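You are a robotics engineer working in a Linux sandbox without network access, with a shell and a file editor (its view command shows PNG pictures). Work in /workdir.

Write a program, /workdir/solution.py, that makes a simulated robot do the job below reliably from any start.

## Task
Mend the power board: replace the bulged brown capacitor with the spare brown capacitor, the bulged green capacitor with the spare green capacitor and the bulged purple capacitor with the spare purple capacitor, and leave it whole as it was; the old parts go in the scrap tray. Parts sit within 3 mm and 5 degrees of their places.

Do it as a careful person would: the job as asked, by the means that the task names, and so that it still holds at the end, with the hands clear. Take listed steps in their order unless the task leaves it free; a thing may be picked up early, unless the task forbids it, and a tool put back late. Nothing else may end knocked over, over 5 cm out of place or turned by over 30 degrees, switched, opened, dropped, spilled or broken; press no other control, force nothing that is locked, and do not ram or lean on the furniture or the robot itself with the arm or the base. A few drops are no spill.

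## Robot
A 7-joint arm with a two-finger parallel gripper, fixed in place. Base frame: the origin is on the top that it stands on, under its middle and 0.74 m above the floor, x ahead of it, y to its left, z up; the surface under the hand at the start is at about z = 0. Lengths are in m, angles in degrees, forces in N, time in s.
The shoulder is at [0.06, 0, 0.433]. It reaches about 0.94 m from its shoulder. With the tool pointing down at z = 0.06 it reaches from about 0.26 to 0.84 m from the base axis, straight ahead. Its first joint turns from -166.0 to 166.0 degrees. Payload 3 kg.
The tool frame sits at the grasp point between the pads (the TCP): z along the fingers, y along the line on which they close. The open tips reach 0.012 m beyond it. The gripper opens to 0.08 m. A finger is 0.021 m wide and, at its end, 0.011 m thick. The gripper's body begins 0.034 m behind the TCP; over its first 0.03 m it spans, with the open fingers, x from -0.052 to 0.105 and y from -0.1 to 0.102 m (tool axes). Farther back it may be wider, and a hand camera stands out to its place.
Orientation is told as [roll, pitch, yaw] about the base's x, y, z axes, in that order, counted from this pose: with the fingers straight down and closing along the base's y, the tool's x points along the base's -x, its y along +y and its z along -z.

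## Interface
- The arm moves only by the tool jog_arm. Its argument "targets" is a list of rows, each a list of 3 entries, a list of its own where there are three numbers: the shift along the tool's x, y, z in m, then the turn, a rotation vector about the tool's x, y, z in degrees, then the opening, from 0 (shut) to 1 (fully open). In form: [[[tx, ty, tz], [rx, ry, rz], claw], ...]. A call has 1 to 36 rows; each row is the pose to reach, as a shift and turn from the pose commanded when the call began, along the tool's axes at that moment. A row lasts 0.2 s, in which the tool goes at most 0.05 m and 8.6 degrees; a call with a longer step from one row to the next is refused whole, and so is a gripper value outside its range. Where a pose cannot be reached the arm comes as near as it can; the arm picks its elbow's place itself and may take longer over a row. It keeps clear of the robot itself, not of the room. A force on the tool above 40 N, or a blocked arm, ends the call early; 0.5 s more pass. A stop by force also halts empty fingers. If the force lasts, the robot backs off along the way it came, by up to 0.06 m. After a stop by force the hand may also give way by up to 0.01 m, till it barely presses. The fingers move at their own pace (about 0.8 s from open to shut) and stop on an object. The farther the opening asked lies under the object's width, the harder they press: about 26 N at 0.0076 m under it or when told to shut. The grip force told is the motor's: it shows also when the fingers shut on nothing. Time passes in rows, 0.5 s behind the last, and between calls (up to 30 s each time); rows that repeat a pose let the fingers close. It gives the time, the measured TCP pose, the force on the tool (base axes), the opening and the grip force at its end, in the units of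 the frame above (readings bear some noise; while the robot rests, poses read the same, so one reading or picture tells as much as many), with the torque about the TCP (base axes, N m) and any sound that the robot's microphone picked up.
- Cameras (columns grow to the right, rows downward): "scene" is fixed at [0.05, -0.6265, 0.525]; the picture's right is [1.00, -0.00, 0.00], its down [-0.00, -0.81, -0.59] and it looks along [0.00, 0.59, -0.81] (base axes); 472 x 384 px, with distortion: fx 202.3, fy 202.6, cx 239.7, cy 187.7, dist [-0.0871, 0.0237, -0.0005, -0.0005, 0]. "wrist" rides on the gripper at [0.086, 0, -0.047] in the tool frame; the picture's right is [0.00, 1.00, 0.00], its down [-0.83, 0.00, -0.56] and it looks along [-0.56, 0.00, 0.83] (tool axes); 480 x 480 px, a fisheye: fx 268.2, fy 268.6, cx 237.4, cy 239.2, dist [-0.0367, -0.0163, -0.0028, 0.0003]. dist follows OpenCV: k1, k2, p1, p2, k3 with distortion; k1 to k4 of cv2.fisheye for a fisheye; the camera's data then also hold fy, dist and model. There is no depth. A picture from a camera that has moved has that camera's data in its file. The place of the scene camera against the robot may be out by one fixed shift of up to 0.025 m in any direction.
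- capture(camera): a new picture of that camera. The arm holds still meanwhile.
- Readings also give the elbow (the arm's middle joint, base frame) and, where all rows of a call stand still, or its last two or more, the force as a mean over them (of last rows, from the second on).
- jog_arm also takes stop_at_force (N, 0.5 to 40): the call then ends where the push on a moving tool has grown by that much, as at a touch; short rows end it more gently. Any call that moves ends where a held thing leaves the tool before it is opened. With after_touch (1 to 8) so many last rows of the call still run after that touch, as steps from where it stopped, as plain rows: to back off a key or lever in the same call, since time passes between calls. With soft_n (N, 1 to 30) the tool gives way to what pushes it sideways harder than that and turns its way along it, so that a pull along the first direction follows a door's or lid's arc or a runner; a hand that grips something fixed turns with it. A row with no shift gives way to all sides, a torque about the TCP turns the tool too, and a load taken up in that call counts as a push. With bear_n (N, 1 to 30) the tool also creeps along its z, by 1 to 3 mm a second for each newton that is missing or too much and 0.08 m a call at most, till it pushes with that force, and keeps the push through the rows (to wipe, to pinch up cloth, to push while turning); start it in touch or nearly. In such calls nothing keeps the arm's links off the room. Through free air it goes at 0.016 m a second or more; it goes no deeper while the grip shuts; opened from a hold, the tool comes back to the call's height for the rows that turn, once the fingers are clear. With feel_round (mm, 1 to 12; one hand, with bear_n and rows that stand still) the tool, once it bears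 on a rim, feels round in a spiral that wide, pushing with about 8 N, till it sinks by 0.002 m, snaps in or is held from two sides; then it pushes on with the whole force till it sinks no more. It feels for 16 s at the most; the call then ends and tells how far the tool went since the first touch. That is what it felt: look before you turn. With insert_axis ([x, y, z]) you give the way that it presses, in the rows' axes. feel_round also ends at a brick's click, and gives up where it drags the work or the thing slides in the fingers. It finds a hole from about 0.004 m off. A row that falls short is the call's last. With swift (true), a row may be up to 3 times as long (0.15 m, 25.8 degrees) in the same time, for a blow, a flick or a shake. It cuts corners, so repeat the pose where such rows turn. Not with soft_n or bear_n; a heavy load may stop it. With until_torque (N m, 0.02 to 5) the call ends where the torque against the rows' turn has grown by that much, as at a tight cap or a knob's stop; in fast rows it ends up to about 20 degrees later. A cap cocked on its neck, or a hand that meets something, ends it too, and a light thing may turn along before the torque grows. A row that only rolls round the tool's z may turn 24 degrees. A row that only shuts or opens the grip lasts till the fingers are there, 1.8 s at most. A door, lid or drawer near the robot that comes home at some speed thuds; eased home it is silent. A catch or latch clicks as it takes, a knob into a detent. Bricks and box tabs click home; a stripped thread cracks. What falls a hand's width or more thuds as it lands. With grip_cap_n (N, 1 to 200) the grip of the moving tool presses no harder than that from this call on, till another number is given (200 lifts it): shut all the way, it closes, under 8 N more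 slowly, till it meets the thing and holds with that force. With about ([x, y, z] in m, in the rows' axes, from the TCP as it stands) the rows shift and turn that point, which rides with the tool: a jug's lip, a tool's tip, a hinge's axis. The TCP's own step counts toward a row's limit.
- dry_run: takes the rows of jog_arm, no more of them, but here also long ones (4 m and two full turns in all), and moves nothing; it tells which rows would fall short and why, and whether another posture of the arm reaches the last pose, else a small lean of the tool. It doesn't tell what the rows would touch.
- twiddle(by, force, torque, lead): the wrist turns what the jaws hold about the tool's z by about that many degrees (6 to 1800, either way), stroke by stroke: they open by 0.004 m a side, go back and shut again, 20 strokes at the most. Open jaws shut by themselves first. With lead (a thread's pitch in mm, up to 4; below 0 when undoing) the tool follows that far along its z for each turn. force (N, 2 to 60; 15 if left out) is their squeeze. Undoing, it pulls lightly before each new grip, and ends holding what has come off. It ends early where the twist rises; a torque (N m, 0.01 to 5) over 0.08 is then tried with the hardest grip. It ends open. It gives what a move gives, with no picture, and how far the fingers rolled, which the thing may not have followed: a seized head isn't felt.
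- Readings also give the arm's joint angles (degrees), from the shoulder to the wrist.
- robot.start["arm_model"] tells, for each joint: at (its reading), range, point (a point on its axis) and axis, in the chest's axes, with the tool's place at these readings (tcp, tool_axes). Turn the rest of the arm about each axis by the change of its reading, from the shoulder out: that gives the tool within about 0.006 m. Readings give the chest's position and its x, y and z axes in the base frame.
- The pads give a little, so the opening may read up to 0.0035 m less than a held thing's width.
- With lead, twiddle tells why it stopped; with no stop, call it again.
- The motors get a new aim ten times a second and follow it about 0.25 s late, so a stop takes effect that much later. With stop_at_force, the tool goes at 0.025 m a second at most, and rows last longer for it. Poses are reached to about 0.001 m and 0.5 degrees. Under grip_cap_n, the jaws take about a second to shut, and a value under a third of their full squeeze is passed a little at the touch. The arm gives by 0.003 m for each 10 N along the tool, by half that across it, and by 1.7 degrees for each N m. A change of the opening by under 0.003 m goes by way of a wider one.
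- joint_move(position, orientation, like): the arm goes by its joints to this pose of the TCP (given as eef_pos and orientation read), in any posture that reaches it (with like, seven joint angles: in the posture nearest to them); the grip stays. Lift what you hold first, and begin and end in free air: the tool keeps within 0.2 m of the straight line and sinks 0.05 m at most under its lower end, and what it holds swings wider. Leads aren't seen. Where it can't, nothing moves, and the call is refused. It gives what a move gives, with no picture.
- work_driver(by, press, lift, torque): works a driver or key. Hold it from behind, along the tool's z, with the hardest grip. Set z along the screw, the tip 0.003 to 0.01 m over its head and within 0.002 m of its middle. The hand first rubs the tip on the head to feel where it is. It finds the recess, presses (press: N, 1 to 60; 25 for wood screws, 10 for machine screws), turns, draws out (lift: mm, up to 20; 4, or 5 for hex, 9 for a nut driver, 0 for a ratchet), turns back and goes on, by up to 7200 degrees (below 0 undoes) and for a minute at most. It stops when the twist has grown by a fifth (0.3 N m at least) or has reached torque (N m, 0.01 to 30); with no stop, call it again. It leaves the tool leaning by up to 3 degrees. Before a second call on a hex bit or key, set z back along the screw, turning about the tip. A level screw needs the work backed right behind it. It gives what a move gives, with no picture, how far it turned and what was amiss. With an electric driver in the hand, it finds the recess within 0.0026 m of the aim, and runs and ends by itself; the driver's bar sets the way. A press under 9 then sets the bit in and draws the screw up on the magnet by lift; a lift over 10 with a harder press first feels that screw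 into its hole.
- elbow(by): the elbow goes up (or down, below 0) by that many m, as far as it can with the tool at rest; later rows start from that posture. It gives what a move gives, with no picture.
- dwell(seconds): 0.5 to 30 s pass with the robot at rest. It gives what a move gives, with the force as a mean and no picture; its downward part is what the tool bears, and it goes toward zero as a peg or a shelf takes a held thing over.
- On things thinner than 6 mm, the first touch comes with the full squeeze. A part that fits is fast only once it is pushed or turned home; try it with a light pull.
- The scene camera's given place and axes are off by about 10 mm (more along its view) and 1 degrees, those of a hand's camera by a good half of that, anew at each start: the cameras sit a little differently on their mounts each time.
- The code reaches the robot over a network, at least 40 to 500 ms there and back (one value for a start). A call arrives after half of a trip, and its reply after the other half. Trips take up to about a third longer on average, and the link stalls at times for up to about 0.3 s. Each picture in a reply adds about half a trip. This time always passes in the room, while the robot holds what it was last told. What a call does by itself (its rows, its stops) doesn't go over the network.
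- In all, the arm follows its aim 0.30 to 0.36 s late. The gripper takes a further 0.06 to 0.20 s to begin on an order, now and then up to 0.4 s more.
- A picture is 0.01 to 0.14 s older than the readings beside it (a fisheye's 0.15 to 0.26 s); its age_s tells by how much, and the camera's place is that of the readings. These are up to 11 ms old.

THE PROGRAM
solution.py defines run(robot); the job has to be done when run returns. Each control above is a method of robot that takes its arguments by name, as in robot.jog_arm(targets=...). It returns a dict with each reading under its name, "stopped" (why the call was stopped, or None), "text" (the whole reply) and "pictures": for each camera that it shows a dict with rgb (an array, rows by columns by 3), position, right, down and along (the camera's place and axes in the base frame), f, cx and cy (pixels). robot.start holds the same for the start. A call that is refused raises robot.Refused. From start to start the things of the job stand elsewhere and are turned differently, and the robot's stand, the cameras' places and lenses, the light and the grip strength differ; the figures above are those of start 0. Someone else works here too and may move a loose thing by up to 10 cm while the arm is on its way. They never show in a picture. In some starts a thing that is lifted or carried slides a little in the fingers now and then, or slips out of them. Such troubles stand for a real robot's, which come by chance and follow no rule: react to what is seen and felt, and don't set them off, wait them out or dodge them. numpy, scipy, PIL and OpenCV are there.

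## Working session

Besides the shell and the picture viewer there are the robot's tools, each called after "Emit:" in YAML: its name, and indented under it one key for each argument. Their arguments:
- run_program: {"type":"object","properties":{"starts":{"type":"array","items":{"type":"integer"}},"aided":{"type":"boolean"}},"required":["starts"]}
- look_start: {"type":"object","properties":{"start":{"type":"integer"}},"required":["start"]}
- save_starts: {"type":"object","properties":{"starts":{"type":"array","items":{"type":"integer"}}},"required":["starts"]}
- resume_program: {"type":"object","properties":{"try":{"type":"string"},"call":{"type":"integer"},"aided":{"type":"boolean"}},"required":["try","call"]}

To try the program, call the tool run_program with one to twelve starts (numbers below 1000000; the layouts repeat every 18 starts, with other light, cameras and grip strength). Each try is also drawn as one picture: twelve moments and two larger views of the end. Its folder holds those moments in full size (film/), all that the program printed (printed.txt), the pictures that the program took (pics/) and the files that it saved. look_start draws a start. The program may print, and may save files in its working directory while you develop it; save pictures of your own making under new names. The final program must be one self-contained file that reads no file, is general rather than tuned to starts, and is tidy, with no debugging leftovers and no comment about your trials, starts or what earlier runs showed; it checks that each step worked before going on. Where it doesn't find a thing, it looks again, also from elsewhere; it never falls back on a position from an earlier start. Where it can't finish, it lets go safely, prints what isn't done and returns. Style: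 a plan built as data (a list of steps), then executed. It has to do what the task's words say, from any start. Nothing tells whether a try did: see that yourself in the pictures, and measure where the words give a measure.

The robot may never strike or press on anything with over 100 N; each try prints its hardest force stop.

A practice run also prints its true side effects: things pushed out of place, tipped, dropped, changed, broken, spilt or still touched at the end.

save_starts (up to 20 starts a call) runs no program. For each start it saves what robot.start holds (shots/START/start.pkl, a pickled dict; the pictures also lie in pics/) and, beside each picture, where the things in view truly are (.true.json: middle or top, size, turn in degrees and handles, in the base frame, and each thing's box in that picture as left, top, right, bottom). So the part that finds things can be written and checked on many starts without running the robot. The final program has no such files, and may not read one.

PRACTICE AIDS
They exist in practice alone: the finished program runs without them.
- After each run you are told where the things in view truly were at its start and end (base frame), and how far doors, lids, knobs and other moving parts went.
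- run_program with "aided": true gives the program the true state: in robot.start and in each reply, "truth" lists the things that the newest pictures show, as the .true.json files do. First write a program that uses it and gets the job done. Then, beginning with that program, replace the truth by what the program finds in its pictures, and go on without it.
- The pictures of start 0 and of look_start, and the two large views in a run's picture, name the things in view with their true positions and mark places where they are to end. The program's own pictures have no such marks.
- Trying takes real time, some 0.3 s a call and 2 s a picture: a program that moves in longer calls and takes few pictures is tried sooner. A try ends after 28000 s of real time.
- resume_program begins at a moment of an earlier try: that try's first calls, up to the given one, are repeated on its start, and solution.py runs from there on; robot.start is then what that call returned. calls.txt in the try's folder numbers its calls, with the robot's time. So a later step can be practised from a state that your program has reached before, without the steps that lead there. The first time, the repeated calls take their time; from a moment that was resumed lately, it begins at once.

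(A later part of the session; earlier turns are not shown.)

View /workdir/v/a.png

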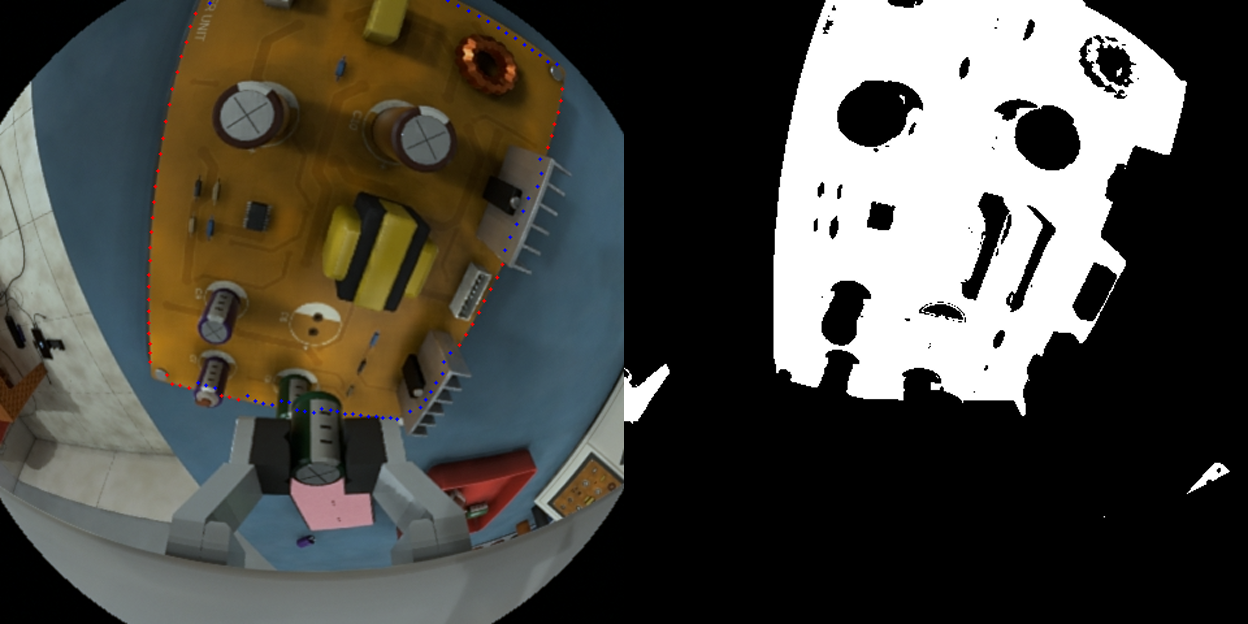

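```bash
cd /workdir/dev && wc -l s*.py && cat build.sh && cat s1_base.py s5_caps.py
```

```text
  121 s1_base.py
  260 s2_motion.py
  130 s3_picture.py
  148 s4_find.py
  189 s5_caps.py
  139 s6_hand.py
   79 s7_bench.py
  168 s8_eyes.py
  542 s9_job.py
    8 stripes.py
 1784 total
cd /workdir/dev
if [ "$1" = final ]; then cat s[1-9]_*.py > ../solution.py; else cat s[1-9]_*.py dbg2.py $1 > ../solution.py; fi
python -c "import ast;ast.parse(open('../solution.py').read());exec(open('../solution.py').read())"; wc -l ../solution.py
"""Mend the power board: swap its three bulged capacitors for the spares.

Lengths are in metres, angles in degrees, forces in newtons.  A pose is a pair
(position, axes) in the base frame, with the axes as the columns of a matrix.
"""
from dataclasses import dataclass, replace
from functools import lru_cache
from itertools import islice

import cv2
import numpy as np
from scipy import ndimage
from scipy.optimize import least_squares, minimize
from scipy.spatial.transform import Rotation


class Setback(Exception):
    """A step did not work out."""


class NoWay(Setback):
    """The arm cannot get to a pose."""


class Lost(Setback):
    """A thing was not found anywhere."""


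# --------------------------------------------------------------------------- geometry

UP = np.array([0.0, 0.0, 1.0])
TOOL_DOWN = np.diag([-1.0, 1.0, -1.0])


def turn(axis, angle):
    return Rotation.from_euler(axis, angle, degrees=True).as_matrix()


def turn_vector(matrix):
    return Rotation.from_matrix(matrix).as_rotvec(degrees=True)


def turn_by(vector):
    return Rotation.from_rotvec(vector, degrees=True).as_matrix()


def level(heading):
    """The level unit vector with this heading."""
    return np.array([np.cos(np.radians(heading)), np.sin(np.radians(heading)), 0.0])


def heading_of(vector):
    return float(np.degrees(np.arctan2(vector[1], vector[0])))


def wrap(angle, period=360.0):
    return (angle + period / 2) % period - period / 2


def at_height(point, z):
    return np.array([point[0], point[1], z])


def apart(one, other):
    """The distance in plan."""
    return np.linalg.norm(one[..., :2] - other[..., :2], axis=-1)


def hand_axes(heading, tilt=0.0):
    """Tool axes with the camera towards `heading` and the fingers tilted from straight down towards it."""
    return turn("z", heading + 180) @ turn("y", tilt) @ TOOL_DOWN


def axes_from_angles(angles):
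    return turn("xyz", angles) @ TOOL_DOWN


def angles_from_axes(axes):
    m = axes @ TOOL_DOWN
    yaw = np.arctan2(m[1, 0], m[0, 0])
    rest = turn("z", -np.degrees(yaw)) @ m
    return np.degrees([np.arctan2(-rest[1, 2], rest[1, 1]), np.arctan2(-rest[2, 0], rest[0, 0]), yaw])


def between(start, end, step, turn_step=7.0):
    """Poses on the straight way from one pose (left out) to another."""
    shift, twist = end[0] - start[0], turn_vector(start[1].T @ end[1])
    count = max(1, int(np.ceil(max(np.linalg.norm(shift) / step, np.linalg.norm(twist) / turn_step))))
    return [(start[0] + shift * k / count, start[1] @ turn_by(twist * k / count)) for k in range(1, count + 1)]


def lattice(*ranges):
    return np.stack(np.meshgrid(*ranges, indexing="ij"), -1)


@dataclass
class Block:
    """An upright box, or with `rounding` equal to its half sizes an upright cylinder."""
    centre: np.ndarray
    heading: float
    half: tuple
    top: float
    bottom: float = -1.0
    rounding: float = 0.0

    def local(self, points):
        return (points[..., :2] - self.centre[:2]) @ turn("z", self.heading)[:2, :2]

    def world(self, points):
        return points @ turn("z", self.heading).T + at_height(self.centre, self.top)

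    def distance_in_plan(self, points):
        out = np.abs(self.local(points)) - self.half + self.rounding
        return np.linalg.norm(np.maximum(out, 0), axis=-1) + np.minimum(out.max(-1), 0) - self.rounding

    def distance(self, points):
        plan = self.distance_in_plan(points)
        rise = np.maximum(points[..., 2] - self.top, self.bottom - points[..., 2])
        return np.hypot(np.maximum(plan, 0), np.maximum(rise, 0)) + np.minimum(np.maximum(plan, rise), 0)


# --------------------------------------------------------------------------- finding capacitors

@dataclass(frozen=True)
class Kind:
    """A type of capacitor, and the two sockets that the board has for it (board frame)."""
    colour: str
    radius: float
    length: float
    pitch: float
    sockets: tuple


BROWN = Kind("brown", 0.009, 0.032, 0.0075, ((-0.030, -0.036), (-0.036, 0.009)))
GREEN = Kind("green", 0.008, 0.025, 0.0075, ((0.046, 0.002), (0.082, 0.002)))
PURPLE = Kind("purple", 0.0065, 0.021, 0.005, ((0.080, -0.036), (0.045, -0.036)))
KINDS = (BROWN, GREEN, PURPLE)
LEG = 0.006
BULGE = 0.0035
LID = 0.8
FOOT_ROUNDING = 0.0007
SURROUNDINGS = ("mat", "foam", "board", "tray")


def unit(vectors):
    return vectors / (np.linalg.norm(vectors, axis=-1, keepdims=True) + 1e-12)


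def circle(bearings):
    return np.stack([np.cos(np.radians(bearings)), np.sin(np.radians(bearings)), 0.0 * bearings], -1)


def side_of(axis):
    """A level direction at right angles to the axis."""
    return unit(np.cross(axis, [1e-6, 0.0, 1.0]))


@dataclass
class Can:
    """A loose capacitor: its body's middle, the direction from legs to top and, if known, that of its stripe."""
    kind: Kind
    centre: np.ndarray
    axis: np.ndarray
    stripe: np.ndarray = None

    @property
    def top(self):
        return self.centre + self.axis * self.kind.length / 2

    @property
    def standing(self):
        return abs(self.axis[2]) > 0.85

    def block(self):
        radius, half = self.kind.radius, self.kind.length / 2
        if self.standing:
            return Block(self.centre, 0.0, (radius, radius), self.centre[2] + half, rounding=radius)
        return Block(self.centre - self.axis * LEG / 2, heading_of(self.axis), (half + LEG / 2, radius),
                     self.centre[2] + radius + abs(self.axis[2]) * half)

    def outline(self, camera):
        """A mesh of points that fills the body's outline as seen from a camera's place."""
        sight = self.centre - camera
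        across = unit(np.cross(self.axis, sight))
        deep = np.cross(self.axis, across) * np.sign(self.axis @ sight + 1e-9)
        angles = np.linspace(0, np.pi, 13)[:, None, None]
        ends = self.axis * self.kind.length / 2 + np.sin(angles) * deep * self.kind.radius
        return self.centre + np.cos(angles) * across * self.kind.radius + ends * np.linspace(-1, 1, 31)[:, None]

    def lid(self):
        """A mesh of points that fills the metal top."""
        across = side_of(self.axis)
        angles = np.linspace(0, np.pi, 9)[:, None, None]
        deep = np.sin(angles) * np.cross(self.axis, across) * np.linspace(-1, 1, 9)[:, None]
        return self.top + (np.cos(angles) * across + deep) * self.kind.radius * LID


def mesh_sum(picture, image, mesh):
    """The sum of an image over the pixels that a mesh of points covers."""
    pixels = picture.pixels(mesh)
    one, other = pixels[1:, 1:] - pixels[:-1, :-1], pixels[1:, :-1] - pixels[:-1, 1:]
    areas = np.abs(one[..., 0] * other[..., 1] - one[..., 1] * other[..., 0]) / 2
    return (picture.read(image, (pixels[1:, 1:] + pixels[:-1, :-1]) / 2) * areas).sum()


@lru_cache(maxsize=30)
def evidence_for(picture, kind):
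    """How well each pixel suits a body of this kind (-1 to 1), and how much better it suits its metal top."""
    around = picture.mask(*SURROUNDINGS)
    sleeve, grey = picture.mask(kind.colour) & ~picture.mask("foam"), picture.mask("metal")
    images = np.select([sleeve, around, grey], [1.0, -1.0, 0.3]), 0.7 * grey - 1.0 * sleeve
    return [cv2.GaussianBlur(image.astype(np.float32), (0, 0), 1.0) for image in images]


def blobs(mask):
    """The pixel positions of each patch in a mask, thin lines left out."""
    count, labels = cv2.connectedComponents(cv2.morphologyEx(mask.astype(np.uint8), cv2.MORPH_OPEN, np.ones((4, 4))))
    pixels = np.argwhere(labels)
    return [pixels[labels[labels > 0] == label, ::-1] for label in range(1, count)]


def leads(pictures, kind, allowed, height=0.0):
    """Allowed places where something small lies on a surface of this height, the likeliest for the kind first."""
    found = []
    for picture in pictures:
        odd = picture.clear & ~picture.mask(*SURROUNDINGS)
        odd[odd] = allowed(picture.on_plane(picture.grid[odd], height))
        sleeve = picture.mask(kind.colour) & odd
        for pixels in blobs(odd) + blobs(sleeve):
            point = picture.on_plane(pixels.mean(0), height + kind.radius)
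            scale = picture.camera.focal[0] / np.linalg.norm(point - picture.position)
            spread = np.sqrt(np.linalg.eigvalsh(np.cov(pixels.T))) / scale
            if spread[0] > 0.0016 and spread[1] < 0.025:
                share = sleeve[pixels[:, 1], pixels[:, 0]].sum() / (2 * kind.radius * kind.length * scale ** 2)
                found.append((0.1 + min(share, 1.0) * min(0.012 / spread[1], 1.0) ** 2, point))
    found.sort(key=lambda lead: -lead[0] - sum(merit for merit, point in found if apart(point, lead[1]) < 0.02))
    points = [point for _, point in found]
    return [point for k, point in enumerate(points) if all(apart(point, earlier) > 0.015 for earlier in points[:k])]


def fit_can(pictures, guesses):
    """The body that covers its colours in the pictures best, and how well it does (1 at the most)."""
    evidence = [evidence_for(picture, guesses[0].kind) for picture in pictures]

    def score(can):
        return sum(mesh_sum(picture, body, can.outline(picture.position))
                   + (mesh_sum(picture, lid, can.lid()) if can.standing else 0.0)
                   for picture, (body, lid) in zip(pictures, evidence))

    def polished(can):
        def moved(change):
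            shift = np.append(change[:2], change[3] * (len(pictures) > 1)) / 1000
            return replace(can, centre=can.centre + shift, axis=turn("z", 5 * change[2]) @ can.axis)

        result = minimize(lambda change: change[3] ** 2 - score(moved(change)), np.zeros(4), method="Nelder-Mead",
                          options=dict(initial_simplex=3 * np.eye(5, 4), xatol=0.1, fatol=0.5))
        return moved(result.x)

    ranked = sorted(guesses, key=score, reverse=True)
    lying, standing = ([can for can in ranked if can.standing == flag] for flag in (False, True))
    can = max(map(polished, lying[:2] + standing[:2]), key=score)
    area, sleeve = np.array([[mesh_sum(picture, image, can.outline(picture.position)) + 1e-3
                              for image in (np.ones(body.shape), body > 0.6)]
                             for picture, (body, _) in zip(pictures, evidence)]).T
    return can, min(score(can) / area.sum(), 2.5 * (sleeve / (area + 1)).max())


def ways_to_rest(kind, picture, point, heights):
    """Bodies lying or standing on surfaces of these heights that would show where the point does."""
    pixel = picture.pixels(point)
    ways = [(kind.radius, level(heading)) for heading in range(0, 180, 20)] + [(kind.length / 2, UP)]
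    return [Can(kind, picture.on_plane(pixel, height + rise), axis) for height in heights for rise, axis in ways]


def leg_evidence(pictures, can):
    """How clearly a pair of thin, bright legs shows beyond the end that the axis points away from."""
    side = side_of(can.axis)
    rolls = np.radians(np.arange(0, 180, 15))[:, None]
    pairs = (np.cos(rolls) * side + np.sin(rolls) * np.cross(can.axis, side)) * can.kind.pitch / 2
    reach = can.kind.length / 2 + np.linspace(0.0025, LEG - 0.0005, 4)[:, None]
    points = can.centre - can.axis * reach + np.stack([pairs, -pairs], 1)[:, :, None]
    total = 0.0
    for picture in pictures:
        red = np.log(picture.rgb[..., 0] + 15)
        ridges = cv2.dilate(cv2.morphologyEx(red, cv2.MORPH_TOPHAT, np.ones((7, 7))), np.ones((3, 3)))
        total += np.sqrt(picture.sample(ridges, points).mean(2).prod(1))
    return total.max()


def right_way_round(pictures, can):
    """The same body with its axis towards its top."""
    ways = [can] if can.standing else [can, replace(can, axis=-can.axis)]
    return max(ways, key=lambda way: leg_evidence(pictures, way))


def stripe_of(pictures, can):
    """The direction from a capacitor's axis to its light stripe; if none shows, towards the side that is not seen."""
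    side = side_of(can.axis)
    normals = circle(np.arange(0, 360, 5)) @ np.array([side, np.cross(can.axis, side), can.axis])
    points = can.centre + normals[:, None] * can.kind.radius + np.outer(np.linspace(-0.25, 0.4, 14), can.axis) * can.kind.length
    evidence = 0.0
    for picture in pictures:
        facing = np.maximum(normals @ unit(np.cross(can.axis, np.cross(picture.position - can.centre, can.axis))), 0)
        whiteness = np.percentile(picture.sample(picture.whiteness, points), 60, axis=1) + 5
        plain = np.percentile(whiteness[facing > 0.4], 25)
        evidence += facing ** 2 * np.clip(2 * (whiteness / plain - 1.7), -1, 1) * picture.shows(points).mean(1)
    nearness = normals @ normals.T
    return normals[np.argmax(((nearness > 0.85) + 0.03 * nearness) @ evidence)]
```

```bash
cd /workdir/dev && cat s8_eyes.py s7_bench.py
```

```text
# --------------------------------------------------------------------------- looking

ALL_ROUND = np.arange(0, 360, 45)
WELL_SEEN = 0.3
OLD, SPARE = "bulged", "spare"


class Eyes:
    """Takes the pictures and keeps the bench up to date with them."""

    def __init__(self, robot, arm, bench):
        self.robot, self.arm, self.bench = robot, arm, bench
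        self.camera = Camera(robot.start["pictures"]["wrist"], arm.pose)
        self.overview = []

    def picture(self):
        self.arm.rest()
        rgb = self.robot.capture(camera="wrist")["pictures"]["wrist"]["rgb"]
        return Picture(rgb, self.camera, self.arm.pose, self.arm.opening)

    def look(self, target, distance, tilt, headings=ALL_ROUND):
        """A list with a picture of the target from one of the headings; empty if the arm gets to none."""
        sight = self.camera.offset + self.camera.axes[:, 2] * distance
        ways = [(0.0, [(target - axes @ sight, axes)]) for axes in (hand_axes(heading, tilt) for heading in headings)]
        try:
            self.arm.reach(ways)
        except NoWay:
            return []
        return [self.picture()]

    def survey(self, shift=0.0):
        """Three pictures from high above the working part of the table."""
        targets = [self.bench.from_edge(along + shift, 0.2 - shift / 2) for along in (0.48, 0.3, 0.68)]
        self.overview = [picture for target in targets
                         for picture in self.look(target, 0.45, 28, heading_of(target) + np.arange(90, 271, 45))]
        return self.overview

    # ---- the large things

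    def find_large_things(self, pictures):
        bench = self.bench
        bench.table = find_table(pictures) or bench.table
        bench.table = fit_rim(pictures, MAT, bench.table, sides=((1, -1),), count=120)[0]
        bench.leaflet = find_leaflet(pictures, bench.table) or bench.leaflet
        for slab in (BOARD, FOAM, TRAY):
            block = find_slab(pictures, slab)
            if block:
                bench.slabs[slab] = block
        return bench.leaflet is not None and len(bench.slabs) == 3

    def board_views(self, wishes=((0.25, 34, 180), (0.2, 15, 270), (0.19, 20, 90), (0.2, 0, 0), (0.17, 10, 200))):
        board = self.bench.slabs[BOARD]
        return [picture for distance, tilt, heading in wishes
                for picture in self.look(board.world(np.zeros(3)), distance, tilt,
                                         board.heading + heading + np.array([0, -20, 20]))]

    def orient_board(self, pictures):
        """Tell the board's two ends apart by where its capacitors stand."""
        def standing(board):
            return sum(top_tint(pictures, kind, board.world(np.array([*socket, kind.length])))[1] > -0.42
                       for kind in KINDS for socket in kind.sockets)

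        board = self.bench.slabs[BOARD]
        self.bench.slabs[BOARD] = max(board, replace(board, heading=board.heading + 180), key=standing)

    def track(self, slab, picture):
        """Follow a slab that should be about where it was; tell whether it is."""
        if slab is TRAY:
            floor = replace(self.bench.slabs[TRAY], half=np.array(TRAY.half) - 0.008, top=TRAY_FLOOR)
            points = rim_of(floor)[0]
            return not picture.sample(picture.mask("mat"), points).mean() > 0.1
        block, agree = fit_rim([picture], slab, self.bench.slabs[slab])
        there = agree.sum() >= 25 and agree.reshape(2, 2).sum(1).min() >= 7
        if there:
            self.bench.slabs[slab] = block
        return there

    def track_edge(self, point):
        """Correct the table's front edge by what the camera shows of it near a point; return the shift."""
        picture, table, outward = self.picture(), self.bench.table, -level(self.bench.inward)
        points = point + np.outer(np.linspace(-0.08, 0.08, 30), level(table.heading))
        pixels, _, found = rim_hits(picture, MAT, points, np.tile(outward, (30, 1)), 50)
        shifts = (picture.on_plane(pixels[found], 0.0) - points[found]) @ outward
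        if len(shifts) < 8 or (np.abs(shifts - np.median(shifts)) < 0.003).sum() < 8:
            raise Setback("the table's edge does not show")
        shift = outward * np.median(shifts)
        self.bench.table = replace(table, centre=table.centre[:2] + shift[:2])
        return shift

    def find_again(self, slab):
        """Look for a slab that is no longer where it was."""
        last = self.bench.slabs[slab]
        for shift in (None, 0.0, 0.08):
            pictures = self.look(last.world(np.zeros(3)), 0.32, 28) if shift is None else self.survey(shift)
            block = find_slab(pictures, slab)
            if block:
                self.bench.slabs[slab] = replace(block, heading=last.heading + wrap(block.heading - last.heading, 180))
                if slab is BOARD:
                    self.orient_board(pictures)
                return
        raise Setback(f"the {slab.shade} is not to be seen")

    # ---- loose capacitors

    def could_be(self, name, can, in_tray):
        """Whether a body is none of the known ones of its colour."""
        bench, kind = self.bench, can.kind
        known = [other.centre for key, other in bench.loose.items() if key != name and other.kind == kind]
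        known += [bench.socket(kind, index) for index in (0, 1) if (kind, index) not in bench.emptied]
        return (bench.within_reach(can.centre) and (in_tray or bench.slabs[TRAY].distance_in_plan(can.centre) > 0)
                and all(apart(can.centre, place) > 1.6 * kind.radius for place in known))

    def inspect(self, name, point, in_tray=False):
        """Look closely, from above and from aside, for a capacitor near a point; None if it isn't there."""
        bench, kind = self.bench, name[1]
        floor = bench.floor_under(point)
        pictures = self.look(at_height(point, floor), 0.18, 34) or self.look(at_height(point, floor), 0.22, 15)
        nearby = leads(pictures, kind, lambda points: bench.within_reach(points) & (apart(points, point) < 0.13), floor)
        nearby = [lead for lead in nearby if self.could_be(name, Can(kind, lead, UP), in_tray)][:4]
        if not nearby:
            return None
        pictures += self.look(nearby[0], 0.15, 5, heading_of(self.arm.axes[:, 0]) + np.array([90, -90, 45, -45, 0]))
        for lead in nearby:
            showing = [picture for picture in pictures if picture.shows(lead)] or pictures[:1]
            heights = {bench.floor_under(lead + level(heading) * 0.015) for heading in ALL_ROUND}
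            can, quality = fit_can(showing, ways_to_rest(kind, pictures[0], lead, heights))
            if quality > WELL_SEEN and self.could_be(name, can, in_tray):
                return right_way_round(showing, can)
        return None

    def places_to_search(self, kind, near):
        """Where to look for a loose capacitor: first where it was, then wherever fresh overviews show something."""
        bench = self.bench
        yield from [near] if near is not None else leads(self.overview, kind, bench.on_open_table)[:2]
        for shift in (0.0, 0.08):
            yield from leads(self.survey(shift), kind, bench.on_open_table)[:3]
            yield from (bench.slabs[slab].world(np.zeros(3)) for slab in (BOARD, TRAY))

    def find_loose(self, name, near=None):
        self.bench.loose.pop(name, None)
        for count, point in enumerate(self.places_to_search(name[1], near)):
            can = self.inspect(name, point, in_tray=name[0] == OLD or count > 3)
            if can:
                self.bench.loose[name] = can
                return can
        raise Lost(f"the {name[0]} {name[1].colour} capacitor is not to be seen")

    def find_stripe(self, name):
        """Look at a loose capacitor from its sides for the stripe that marks its negative leg."""
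        can = self.bench.loose[name]
        headings = heading_of(side_of(can.axis)) + np.array([0, 120, 240] if can.standing else [0, 180])
        pictures = [picture for heading in headings
                    for picture in self.look(can.centre, 0.14, -5, heading + np.array([0, -25, 25]))]
        seen = pictures and self.confirm(name, pictures)
        if seen:
            seen.stripe = stripe_of(pictures, seen)
        return seen

    def confirm(self, name, pictures=None):
        """Check, unless pictures are given from where the hand is, that a loose capacitor still lies where it did; None if not."""
        can = self.bench.loose[name]
        seen, quality = fit_can(pictures or [self.picture()], [can])
        if quality < WELL_SEEN or apart(seen.centre, can.centre) > 0.008 or seen.axis @ can.axis < 0.94:
            return None
        self.bench.loose[name] = seen
        return seen


# --------------------------------------------------------------------------- what stands on the table

BOARD_PARTS = [  # middle, half sizes and top of the base plate, the transformer, the heat sinks and the low parts
    ((0.0, 0.0), (0.112, 0.082), 0.007),
    ((0.004, 0.013), (0.017, 0.018), 0.057),
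    ((0.0, 0.058), (0.08, 0.012), 0.063),
    ((-0.072, 0.0), (0.014, 0.052), 0.048),
]
TRAY_FLOOR = 0.004
STORE_HEIGHT = 0.14


class Bench:
    """What has been seen on the table.  Until all large things are, the space under `ceiling` counts as taken."""

    def __init__(self):
        self.table = self.leaflet = None
        self.ceiling = LEAFLET_HEIGHT + 0.015
        self.slabs, self.loose, self.emptied = {}, {}, set()

    @property
    def inward(self):
        return self.table.heading + 90

    def from_edge(self, along, depth):
        """The point on the table this far along the front edge from the robot, and this far in from it."""
        foot = self.table.local(np.zeros(3))[0]
        return self.table.world(np.array([foot - np.sign(foot) * along, depth - self.table.half[1], 0.0]))

    def socket(self, kind, index):
        return self.slabs[BOARD].world(np.array([*kind.sockets[index], 0.0]))

    def things(self, ignoring=None):
        """Blocks for all that stands on the table, but for one loose capacitor or one socket's."""
        board, foam, tray, leaflet = self.slabs[BOARD], self.slabs[FOAM], self.slabs[TRAY], self.leaflet
        blocks = [board, foam, replace(foam, half=(0.07, 0.035), top=0.007)]
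        blocks += [Block(board.world(np.array([*middle, 0])), board.heading, half, top) for middle, half, top in BOARD_PARTS]
        blocks += [Block(self.socket(kind, index), 0.0, (kind.radius,) * 2, BOARD.top + kind.length + BULGE,
                         rounding=kind.radius)
                   for kind in KINDS for index in (0, 1) if (kind, index) not in self.emptied | {ignoring}]
        for x, y in ((1, 0), (-1, 0), (0, 1), (0, -1)):
            middle = np.array([x * (tray.half[0] - 0.002), y * (tray.half[1] - 0.002), 0])
            blocks.append(replace(tray, centre=tray.world(middle), half=np.where([x, y], 0.002, tray.half)))
        for share in np.arange(8) / 8:
            blocks.append(Block(leaflet.centre + level(leaflet.heading + 90) * share * leaflet.half[1], leaflet.heading,
                                (leaflet.half[0], leaflet.half[1] * (1 - share)), leaflet.top * (share + 0.1)))
        return blocks + [can.block() for name, can in self.loose.items() if name != ignoring]

    def surroundings(self):
        """Blocks for the table, the wall behind it and the bottles stored beside the leaflet."""
        back = self.table.local(self.leaflet.centre)[1] + self.table.half[1] if self.leaflet else 2 * self.table.half[1]
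        return [self.table, Block(self.from_edge(0.7, back + 0.41), self.table.heading, (1.2, 0.3), 2.0),
                Block(self.from_edge(1.1, back + 0.1), self.table.heading, (0.42, 0.17), STORE_HEIGHT)]

    def distance(self, points):
        gaps = [block.distance(points) for block in self.surroundings() + ([] if self.ceiling else self.things())]
        return np.min(gaps + ([points[..., 2] - self.ceiling] if self.ceiling else []), axis=0)

    def finger_room(self, pose, opening, ignoring):
        """The gap between the fingers and all but what they grasp and what they stand on."""
        points = pose[0] + fingers(opening)[:, :3] @ pose[1].T + 0.003 * UP
        return min(block.distance(points).min() for block in self.things(ignoring))

    def floor_under(self, point):
        """The height of what a loose thing at this place rests on."""
        floors = ((BOARD, BOARD.top), (FOAM, FOAM.top), (TRAY, TRAY_FLOOR))
        return max([height for slab, height in floors if self.slabs[slab].distance_in_plan(point) < 0], default=0.0)

    def within_reach(self, points):
        """Which points lie on the table between the robot, the leaflet and the end of the arm's reach."""
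        return ((self.table.distance_in_plan(points) < -0.002) & (np.linalg.norm(points, axis=-1) < 0.88)
                & (self.leaflet.local(points)[..., 1] < -self.leaflet.half[1] - 0.005)
                & (ROBOT_STAND[0].distance_in_plan(points) > 0.01))

    def on_open_table(self, points):
        return (self.within_reach(points) & (self.slabs[BOARD].distance_in_plan(points) > 0.018)
                & (self.slabs[TRAY].distance_in_plan(points) > 0))
```

```bash
cd /workdir/dev && cat s9_job.py
```

```text
# --------------------------------------------------------------------------- the work

GRIP_DEPTH = 0.003
PICK_HEIGHT = FINGER_TIP + 0.0025
LEVEL_FINGER_HEIGHT = 0.0113
EDGE_MARGIN = 0.012
HOVER = 0.045
FOAM_HOLES = (0.0, -0.04, 0.04)
TRIALS = {  # after a miss: the shift along the tool's x and y and the twist with which to try again
    BOARD: ((0, 0, 0), (0, 0, 0), (0, 0, 4), (0, 0, -4)),
    FOAM: ((0, 0, 0), (0.0016, 0, 0), (-0.0016, 0, 0), (0, 0.0016, 0), (0, -0.0016, 0), (0.003, 0, 0), (-0.003, 0, 0)),
}


def lifted(pose, rise):
    return pose[0] + rise * UP, pose[1]


def down_to(pose, rise=HOVER):
    """The way straight down to a pose."""
    return [lifted(pose, rise), pose]


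class Job:
    """The steps of the plan.  Each does what is still missing, so it may be repeated after a setback."""

    def __init__(self, robot):
        self.robot, self.bench = robot, Bench()
        self.arm = Arm(robot, self.bench)
        self.eyes = Eyes(robot, self.arm, self.bench)
        self.socket = {}     # for each kind, the socket to be mended
        self.held = None     # the name (role, kind) of what is in the fingers
        self.grip = None     # how it stands there, if it is held by its top
        self.across = None   # how it lies there (tool frame), if it is held by its side
        self.missing = {}    # where capacitors that have to be found again were last
        self.dead_ends = []  # grips with which the arm did not get to the socket
        self.scrapped, self.seated = set(), set()

    # ---- getting to know the table

    def look_over_table(self):
        arm, bench = self.arm, self.bench
        arm.jaws = FULL_OPENING
        arm.jog(at_height(arm.position, max(arm.position[2], bench.ceiling + 0.08)))
        if bench.table is None:
            scene = self.robot.capture(camera="scene")["pictures"]["scene"]
            bench.table = find_table([Picture(scene["rgb"], Camera(scene))]) or find_table([self.eyes.picture()])
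            if bench.table is None:
                raise Setback("the table's edge is not to be seen")
            arm.jog(at_height(bench.from_edge(0.52, 0.18), arm.position[2]))
        pictures = []
        for shift in (0.0, 0.08, -0.08):
            pictures += self.eyes.survey(shift)
            if pictures and self.eyes.find_large_things(pictures):
                bench.ceiling = None
                return
        raise Setback("the board, the trays and the leaflet are not all to be seen")

    def calibrate_camera(self):
        """Find how the camera sits on the hand from the board's rim, seen from several sides."""
        bench, camera = self.bench, self.eyes.camera
        mount, pictures = (camera.offset, camera.axes), self.eyes.board_views()
        if len(pictures) < 3:
            raise Setback("the board cannot be seen from enough sides")
        board, agree = fit_rim(pictures, BOARD, bench.slabs[BOARD], (16, 8, 3, 3), calibrate=True)
        if agree.sum(1).min() < 45:
            camera.offset, camera.axes = mount
            self.eyes.find_again(BOARD)
            raise Setback("the views of the board do not agree")
        self.eyes.find_large_things(self.eyes.overview)
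        bench.slabs[BOARD] = board
        self.eyes.orient_board(pictures)
        for kind in KINDS:
            rust = [top_tint(pictures, kind, bench.socket(kind, index) + kind.length * UP)[0] for index in (0, 1)]
            if not abs(rust[0] - rust[1]) > 0.12:
                raise Setback(f"it is not clear which {kind.colour} capacitor is bulged")
            self.socket[kind] = int(np.argmax(rust))

    def find_spare(self, kind):
        self.locate((SPARE, kind))

    def locate(self, name):
        return self.bench.loose.get(name) or self.eyes.find_loose(name, self.missing.get(name))

    def mislay(self, name, point, what):
        self.bench.loose.pop(name, None)
        self.missing[name] = point
        return Setback(f"the {name[0]} {name[1].colour} capacitor {what}")

    def require_in_place(self, slab, picture):
        if not self.eyes.track(slab, picture):
            self.arm.jog(self.arm.position + 0.03 * UP)
            self.eyes.find_again(slab)
            raise Setback(f"the {slab.shade} has moved")

    # ---- holding

    def fingers_full(self, kind):
        return self.arm.jaws == 0 and abs(self.arm.opening - 2 * kind.radius + 0.001) < 0.003

    def close_on(self, name):
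        self.arm.set_jaws(0.0)
        if not self.fingers_full(name[1]):
            self.arm.rest()
        if not self.fingers_full(name[1]):
            self.arm.set_jaws(max(self.arm.opening, 2 * name[1].radius) + 0.005)
            return False
        self.held = name
        self.bench.loose.pop(name, None)
        self.arm.load = spheres([0.0], [0.0], [0.006], name[1].radius)
        return True

    def hold_upright(self, grip):
        self.grip, kind = grip, grip.kind
        depths = np.linspace(kind.radius, kind.length + LEG - kind.radius, 3)[:, None]
        self.arm.load = np.column_stack([grip.points(-depths * UP), np.full(3, kind.radius)])

    def forget_load(self):
        self.held = self.grip = self.across = None
        self.arm.load = np.zeros((0, 4))

    def let_go(self, clearance):
        self.arm.set_jaws(2 * self.held[1].radius + 2 * clearance)
        self.forget_load()

    def require_held(self):
        if self.held and not self.fingers_full(self.held[1]):
            name = self.held
            self.forget_load()
            raise self.mislay(name, self.arm.position, "has slipped out of the fingers")

    def lower(self, pose, force=4.0, step=0.005):
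        """Move gently to a pose; tell whether nothing was in the way."""
        return self.arm.jog(*pose, step=step, stop_at_force=force)

    def lift(self, rise=HOVER, step=0.015):
        self.arm.jog(*lifted(self.arm.aim, rise), step=step)
        self.require_held()

    def recover(self):
        """After a setback: take note of a lost load, and get the hand up out of what stands about."""
        self.arm.rest()
        try:
            self.require_held()
        except Setback as setback:
            print(setback)
        if self.arm.position[2] < 0.1:
            self.arm.jog(at_height(self.arm.position, min(self.arm.position[2] + HOVER, 0.1)), step=0.01)

    # ---- picking up

    def side_grasps(self, can):
        """Tool poses, with penalties, that take a lying capacitor from above."""
        height = max(self.bench.floor_under(can.centre) + PICK_HEIGHT, can.centre[2] + 0.005)
        for heading in heading_of(can.axis) + np.array([0, 180]):
            for lean in (0, -7, 7, -14, 14):
                for along in (0.0, -0.004, 0.004, -0.008, 0.008):
                    position = at_height(can.centre + can.axis * along, height + 0.0002 * abs(lean))
                    yield abs(lean) / 4 + abs(along) * 150, (position, hand_axes(heading) @ turn("x", lean))

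    def top_grasps(self, can):
        """Tool poses, with penalties, that take a standing capacitor so that it can go into its socket."""
        for roll in range(0, 360, 15):
            grip = Grip(can.kind, np.array([0.0, 0.0, -GRIP_DEPTH]), roll=roll)
            penalty = 0.0 if can.stripe is None else self.socket_cost(grip)
            if np.isfinite(penalty):
                yield penalty, grip.tool_pose(can.top - can.kind.length * UP, 0 if can.stripe is None else heading_of(can.stripe))

    def hover_over(self, grasps, kind, ignoring):
        """Open the jaws above the best of the grasps that leave the fingers room; return that one."""
        grasps = list(grasps)
        for clearance in (0.004, 0.0025, 0.0015):
            opening = 2 * (kind.radius + clearance)
            rooms = [self.bench.finger_room(pose, opening, ignoring) for _, pose in grasps]
            roomy = sorted(((penalty + max(0.006 - room, 0) * 500, pose) for (penalty, pose), room in zip(grasps, rooms)
                            if room > clearance / 3), key=lambda grasp: grasp[0])
            self.arm.set_jaws(opening)
            for first in range(0, len(roomy), 12):
                ways = [(penalty, down_to(pose)) for penalty, pose in roomy[first:first + 12]]
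                try:
                    return ways[self.arm.reach(ways)][1][-1]
                except NoWay:
                    continue
        raise Setback(f"there is no room to grasp the {kind.colour} capacitor")

    def see_stripe(self, name):
        place, can = self.bench.loose[name].centre, self.eyes.find_stripe(name)
        if not can:
            raise self.mislay(name, place, "does not show from its sides")
        return can

    def pick_up(self, name):
        arm, can = self.arm, self.locate(name)
        if can.standing and can.stripe is None and name[0] == SPARE:
            can = self.see_stripe(name)
        position, axes = self.hover_over(self.top_grasps(can) if can.standing else self.side_grasps(can), can.kind, name)
        seen = self.eyes.confirm(name)
        if seen is None:
            raise self.mislay(name, can.centre, "is no longer where it was")
        twist = turn("z", wrap(heading_of(seen.axis) - heading_of(can.axis)))
        pose = seen.centre + twist @ (position - can.centre), twist @ axes
        arm.jog(*lifted(pose, HOVER - 0.015))
        self.lower(pose)
        if arm.position[2] > pose[0][2] + 0.003 or not self.close_on(name):
            raise self.mislay(name, can.centre, "could not be grasped")
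        inside = (seen.centre - arm.position) @ arm.axes * [1, 0, 1]
        if seen.standing:
            roll = 0.0 if seen.stripe is None else heading_of(seen.stripe @ arm.axes)
            self.hold_upright(Grip(can.kind, inside - can.kind.length / 2 * UP, roll=roll))
        else:
            self.across = Can(can.kind, inside, seen.axis @ arm.axes)
        self.lift(step=0.008)

    # ---- the old capacitor

    def take_out_old(self, kind):
        arm, bench, name, socket = self.arm, self.bench, (OLD, kind), (kind, self.socket[kind])
        if self.held == name or kind in self.scrapped:
            return
        if socket in bench.emptied:
            if bench.slabs[TRAY].distance_in_plan(self.locate(name).centre) < -0.008:
                self.scrapped.add(kind)
            else:
                self.pick_up(name)
            return
        top = bench.socket(*socket) + (kind.length - GRIP_DEPTH - 0.002) * UP
        grasps = [(0.0, (top, hand_axes(bench.slabs[BOARD].heading + heading))) for heading in range(0, 360, 15)]
        axes = self.hover_over(grasps, kind, socket)[1]
        self.require_in_place(BOARD, self.eyes.picture())
        pose = at_height(bench.socket(*socket), top[2]), axes
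        arm.jog(*lifted(pose, 0.03))
        if not self.lower(pose):
            raise Setback(f"the fingers do not get down beside the bulged {kind.colour} capacitor")
        if self.close_on(name):
            self.hold_upright(Grip(kind, (top[2] - BOARD.top - kind.length) * UP))
        arm.jog(*lifted(pose, 0.015), step=0.003)
        arm.jog(*lifted(pose, HOVER + 0.005), step=0.015)
        if self.holes_at(BOARD, kind.sockets[socket[1]], kind, self.eyes.picture()) is not None:
            bench.emptied.add(socket)
        self.require_held()
        if socket not in bench.emptied or not self.held:
            raise self.mislay(name, top, "has not come out")

    def holes_at(self, slab, place, kind, picture):
        """The middle of the open pair of holes at a place of a slab; None if they don't show."""
        self.eyes.track(slab, picture)
        block = self.bench.slabs[slab]
        middle, darkness = find_holes(picture, block.world(np.array([*place, 0.0])), block.heading, kind.pitch)
        return middle if darkness > 0.35 else None

    def scrap_old(self, kind):
        if kind in self.scrapped:
            return
        arm, bench, name = self.arm, self.bench, (OLD, kind)

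        def spot():
            tray = bench.slabs[TRAY]
            places = tray.world(lattice(np.linspace(-0.035, 0.035, 5), [-0.012, 0.0, 0.012], [0.0]).reshape(-1, 3))
            room = np.min([-tray.distance_in_plan(places) - 0.012]
                          + [can.block().distance_in_plan(places) for can in bench.loose.values()], axis=0)
            return at_height(places[room.argmax()], TRAY_FLOOR + 0.001 + below)

        below = kind.length + LEG - GRIP_DEPTH - 0.002 if self.grip else PICK_HEIGHT
        arm.reach([(0.0, down_to((spot(), hand_axes(heading)), 0.06)) for heading in ALL_ROUND])
        self.require_held()
        self.require_in_place(TRAY, self.eyes.picture())
        pose = spot(), arm.axes
        arm.jog(*lifted(pose, 0.035))
        self.require_held()
        self.lower(lifted(pose, -0.002), force=3.0)
        self.let_go(0.006)
        self.lift(0.07)
        self.missing[name] = pose[0]
        if bench.slabs[TRAY].distance_in_plan(self.locate(name).centre) > -0.005:
            raise Setback(f"the bulged {kind.colour} capacitor is not in the scrap tray")
        self.scrapped.add(kind)

    # ---- the spare capacitor

    def take_spare(self, kind):
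        if self.held is None and kind not in self.seated:
            self.pick_up((SPARE, kind))

    def level_grasp(self, top, heading):
        """The level tool pose that takes a capacitor, lying at the table's edge, by its top."""
        return at_height(top + level(heading) * GRIP_DEPTH, LEVEL_FINGER_HEIGHT + 0.001), hand_axes(heading, 90)

    def edge_places(self, kind):
        """Free places, with penalties, for the top of a capacitor at the front edge where the level hand reaches."""
        bench, places = self.bench, []
        for along in np.arange(0.2, 0.66, 0.03):
            top = bench.from_edge(along, EDGE_MARGIN)
            needed = Block(top + level(bench.inward) * 0.02, bench.inward, (0.025, kind.radius + 0.025), 0.005)
            room = min(block.distance(rim_of(needed)[0]).min() for block in bench.things())
            options = room > 0.004 and self.arm.options(down_to(self.level_grasp(top, bench.inward)), 0.03, 0.002)
            if options:
                places.append((options[0][0] + max(0.04 - room, 0) * 60, top))
        return sorted(places, key=lambda place: place[0])[:4]

    def lay_at_edge(self):
        """Lay the capacitor that is held by its side at the front edge, with its top outward."""
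        arm, bench, name, across = self.arm, self.bench, self.held, self.across
        kind, outward = across.kind, -level(bench.inward)
        axes = hand_axes(bench.inward + 180 * (across.axis[0] > 0))

        def pose(top):
            centre = at_height(top - outward * kind.length / 2, kind.radius)
            return centre - axes @ across.centre, axes

        places = self.edge_places(kind)
        top = places[arm.reach([(penalty, down_to(pose(top))) for penalty, top in places])][1]
        self.require_held()
        top = top + self.eyes.track_edge(top + outward * EDGE_MARGIN)
        arm.jog(*lifted(pose(top), 0.02))
        self.require_held()
        self.lower(lifted(pose(top), -0.0005), force=3.0, step=0.004)
        self.let_go(0.004)
        self.lift()
        bench.loose[name] = Can(kind, at_height(top - outward * kind.length / 2, kind.radius), outward)

    def take_by_top(self, name):
        """Grasp the capacitor at the edge with the hand level, so that it points along the fingers."""
        arm, bench, kind = self.arm, self.bench, name[1]

        def pose(can):
            return self.level_grasp(can.top, bench.inward + np.clip(wrap(heading_of(-can.axis) - bench.inward), -5, 5))

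        can = self.see_stripe(name)
        arm.set_jaws(2 * kind.radius + 0.012)
        arm.reach([(0.0, down_to(pose(can), 0.035))], margin=0.002)
        if self.eyes.confirm(name) is None:
            raise self.mislay(name, can.centre, "is no longer at the edge")
        goal = pose(bench.loose[name])
        arm.jog(*lifted(goal, 0.02))
        touched = not self.lower(lifted(goal, -0.005), force=3.0, step=0.003) and arm.stopped
        arm.rest()
        table = arm.position[2] - LEVEL_FINGER_HEIGHT if touched else 0.0
        if table > 0.004:
            raise self.mislay(name, can.centre, "is in the way of the fingers")
        arm.jog(goal[0] + table * UP, goal[1])
        if not self.close_on(name):
            raise self.mislay(name, can.centre, "could not be grasped by its top")
        top = (at_height(goal[0] - goal[1][:, 2] * GRIP_DEPTH, table + kind.radius) - arm.position) @ arm.axes
        self.hold_upright(Grip(kind, top * [1, 0, 1], roll=heading_of(can.stripe @ arm.axes)))
        self.lift(0.04)

    def stand_spare_up(self, kind):
        """Get the spare into the fingers by its top, and see how it sits there."""
        if kind in self.seated or self.measured:
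            return
        if self.across:
            self.lay_at_edge()
            self.take_by_top((SPARE, kind))
        self.measure_grip([self.eyes.picture()])

    @property
    def measured(self):
        return self.grip is not None and self.grip.measured

    def measure_grip(self, pictures):
        self.require_held()
        grip, contrast = locate_grip(pictures, self.grip)
        grip, match = find_roll(pictures, grip)
        if contrast < 0.3 or match < 0.3:
            self.put_down()
            raise Setback(f"the sound top of the spare {grip.kind.colour} capacitor does not show in the fingers")
        self.hold_upright(replace(grip, measured=True))

    def socket_cost(self, grip):
        """How awkward it is to seat a capacitor with this grip; infinite if it can't be done."""
        bench, socket = self.bench, (grip.kind, self.socket[grip.kind])
        pose, opening = grip.tool_pose(bench.socket(*socket), bench.slabs[BOARD].heading + 180), 2 * grip.kind.radius + 0.004
        room = bench.finger_room(pose, opening, socket)
        tried = any(other.kind == grip.kind and abs(wrap(other.roll - grip.roll)) < 10 for other in self.dead_ends)
        options = room > 0.001 and abs(grip.lean) < 20 and not tried and self.arm.options(down_to(pose), opening)
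        return options[0][0] + max(0.005 - room, 0) * 500 if options and self.arm.can_hold(pose) else np.inf

    def turn_spare_for_socket(self, kind):
        """If the hand has no room at the socket with this grip, stand the spare in the foam and grasp it anew."""
        if kind in self.seated or np.isfinite(self.socket_cost(self.grip)):
            return
        self.stand_in_foam()
        self.pick_up((SPARE, kind))
        self.measure_grip([self.eyes.picture()])

    def stand_in_foam(self):
        bench, name, kind = self.bench, self.held, self.held[1]
        pictures = self.eyes.look(bench.slabs[FOAM].world(np.zeros(3)), 0.2, 15)
        if not pictures:
            raise Setback("the foam cannot be seen")
        self.require_in_place(FOAM, pictures[0])
        foam = bench.slabs[FOAM]

        def fits(x):
            darkness = {pitch: find_holes(pictures[0], foam.world(np.array([x, 0, 0])), foam.heading, pitch)[1]
                        for pitch in {other.pitch for other in KINDS}}
            return darkness[kind.pitch] - max(value for pitch, value in darkness.items() if pitch != kind.pitch)

        foot, stripe = self.plug(FOAM, [(x, 0.0) for x in FOAM_HOLES if fits(x) > 0.05], (0, 180))
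        self.let_go(0.004)
        self.lift()
        bench.loose[name] = Can(kind, foot + kind.length / 2 * UP, UP, level(stripe))

    def plug(self, slab, places, stripes):
        """Push the legs into one of a slab's pairs of holes; return where, and the stripe's heading."""
        arm, bench, kind = self.arm, self.bench, self.grip.kind
        block = bench.slabs[slab]
        choices = [(place, stripe) for place in places for stripe in stripes]
        poses = [self.grip.tool_pose(block.world(np.array([*place, 0.0])), block.heading + stripe) for place, stripe in choices]
        crowding = [max(0.006 - bench.finger_room(pose, arm.opening + 0.008, None), 0) * 500 for pose in poses]
        place, stripe = choices[arm.reach([(penalty, down_to(pose)) for penalty, pose in zip(crowding, poses)])]
        self.require_held()
        pictures = [self.eyes.picture()]
        self.require_in_place(slab, pictures[0])
        self.measure_grip(pictures)
        foot = bench.slabs[slab].world(np.array([*place, 0.0]))
        for *shift, twist in TRIALS[slab]:
            self.lower(self.grip.tool_pose(foot + 0.022 * UP, bench.slabs[slab].heading + stripe), force=6.0)
            pictures.append(self.eyes.picture())
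            self.measure_grip(pictures)
            foot = self.holes_at(slab, place, kind, pictures[-1])
            if foot is None:
                raise Setback(f"the holes for the {kind.colour} capacitor do not show")
            heading = bench.slabs[slab].heading + stripe
            if self.push_in(self.grip.tool_pose(foot + arm.axes[:, :2] @ shift, heading + twist), slab):
                return foot, heading
            pictures.clear()
            self.lift(0.012, step=0.004)
        self.lift()
        self.put_down()
        raise Setback(f"the legs of the spare {kind.colour} capacitor do not go in")

    def push_in(self, pose, slab):
        """Bring the tool down to the pose; tell whether the legs went in, which in the board ends with a snap."""
        arm = self.arm
        self.lower(lifted(pose, LEG + 0.003))
        self.lower(lifted(pose, -0.002), force=3.0, step=0.003)
        if slab is FOAM:
            return arm.position[2] < pose[0][2] + 0.002
        if "snap" not in arm.heard:
            arm.bear_down(10, feel_round=3)
        return "snap" in arm.heard

    def seat_spare(self, kind):
        if kind in self.seated:
            return
        bench, name, socket = self.bench, self.held, (kind, self.socket[kind])
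        try:
            self.plug(BOARD, [kind.sockets[socket[1]]], (180,))
        except NoWay:
            self.dead_ends += [self.grip] * (self.grip is not None)
            raise
        self.let_go(0.0025)
        self.lift(step=0.008)
        if not self.sits_well(kind, self.eyes.picture()):
            raise self.mislay(name, bench.socket(*socket), "does not sit in its socket")
        bench.emptied.discard(socket)
        self.seated.add(kind)

    def sits_well(self, kind, picture):
        self.eyes.track(BOARD, picture)
        top = self.bench.socket(kind, self.socket[kind]) + kind.length * UP
        offset, contrast = lid_at(picture, kind, top)
        return offset < 0.0025 and contrast > 0.3 and top_tint([picture], kind, top)[0] < 0.12

    # ---- ending

    def put_down(self):
        """Lay what is in the fingers on the table by the front edge."""
        if self.held is None:
            return
        if self.across:
            return self.lay_at_edge()
        arm, name, grip = self.arm, self.held, self.grip
        ways = [(penalty, down_to(self.level_grasp(top, self.bench.inward))) for penalty, top in self.edge_places(grip.kind)]
        pose = ways[arm.reach(ways, margin=0.002)][1][-1]
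        self.lower(lifted(pose, -0.002), force=3.0)
        self.require_held()
        self.let_go(0.005)
        self.lift()
        self.missing[name] = pose[0] + pose[1][:, 2] * 0.015

    def check_board(self):
        pictures = self.eyes.board_views(((0.22, 34, 270), (0.22, 25, 90), (0.25, 34, 180)))
        if not pictures:
            raise Setback("the board cannot be seen")
        self.require_in_place(BOARD, pictures[-1])
        for kind in KINDS:
            if not any(self.sits_well(kind, picture) for picture in pictures):
                raise Setback(f"the new {kind.colour} capacitor does not look seated")

    def withdraw(self):
        self.arm.jog(at_height(self.arm.position, max(self.arm.position[2], 0.15)))


# --------------------------------------------------------------------------- the plan

TRIES = 7


def stages_for(kind):
    return [
        (f"put the bulged {kind.colour} capacitor in the scrap tray", [Job.take_out_old, Job.scrap_old], (kind,)),
        (f"seat the spare {kind.colour} capacitor",
         [Job.take_spare, Job.stand_spare_up, Job.turn_spare_for_socket, Job.seat_spare], (kind,)),
    ]


PLAN = [  # what a stage is for, its steps and their arguments; after a setback a stage begins again
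    ("find the board, the trays and the leaflet", [Job.look_over_table], ()),
    ("measure the board and find the bulged capacitors", [Job.calibrate_camera], ()),
    *((f"find the spare {kind.colour} capacitor", [Job.find_spare], (kind,)) for kind in KINDS),
    *(stage for kind in KINDS for stage in stages_for(kind)),
    ("check the mended board", [Job.check_board], ()),
]


def carry_out(job, steps, arguments):
    """Do a stage's steps, again after each setback; tell whether they came off."""
    for _ in range(TRIES):
        try:
            for step in steps:
                step(job, *arguments)
            return True
        except Lost as setback:
            print(setback)
            return False
        except (Setback, job.robot.Refused) as setback:
            print(setback)
            job.recover()
    return False


def run(robot):
    job = Job(robot)
    for index, (purpose, steps, arguments) in enumerate(PLAN):
        if not carry_out(job, steps, arguments):
            carry_out(job, [Job.put_down], ())
            print("Not done:", "; ".join(stage[0] for stage in PLAN[index:]))
            break
        print("Done:", purpose)
    job.withdraw()
```

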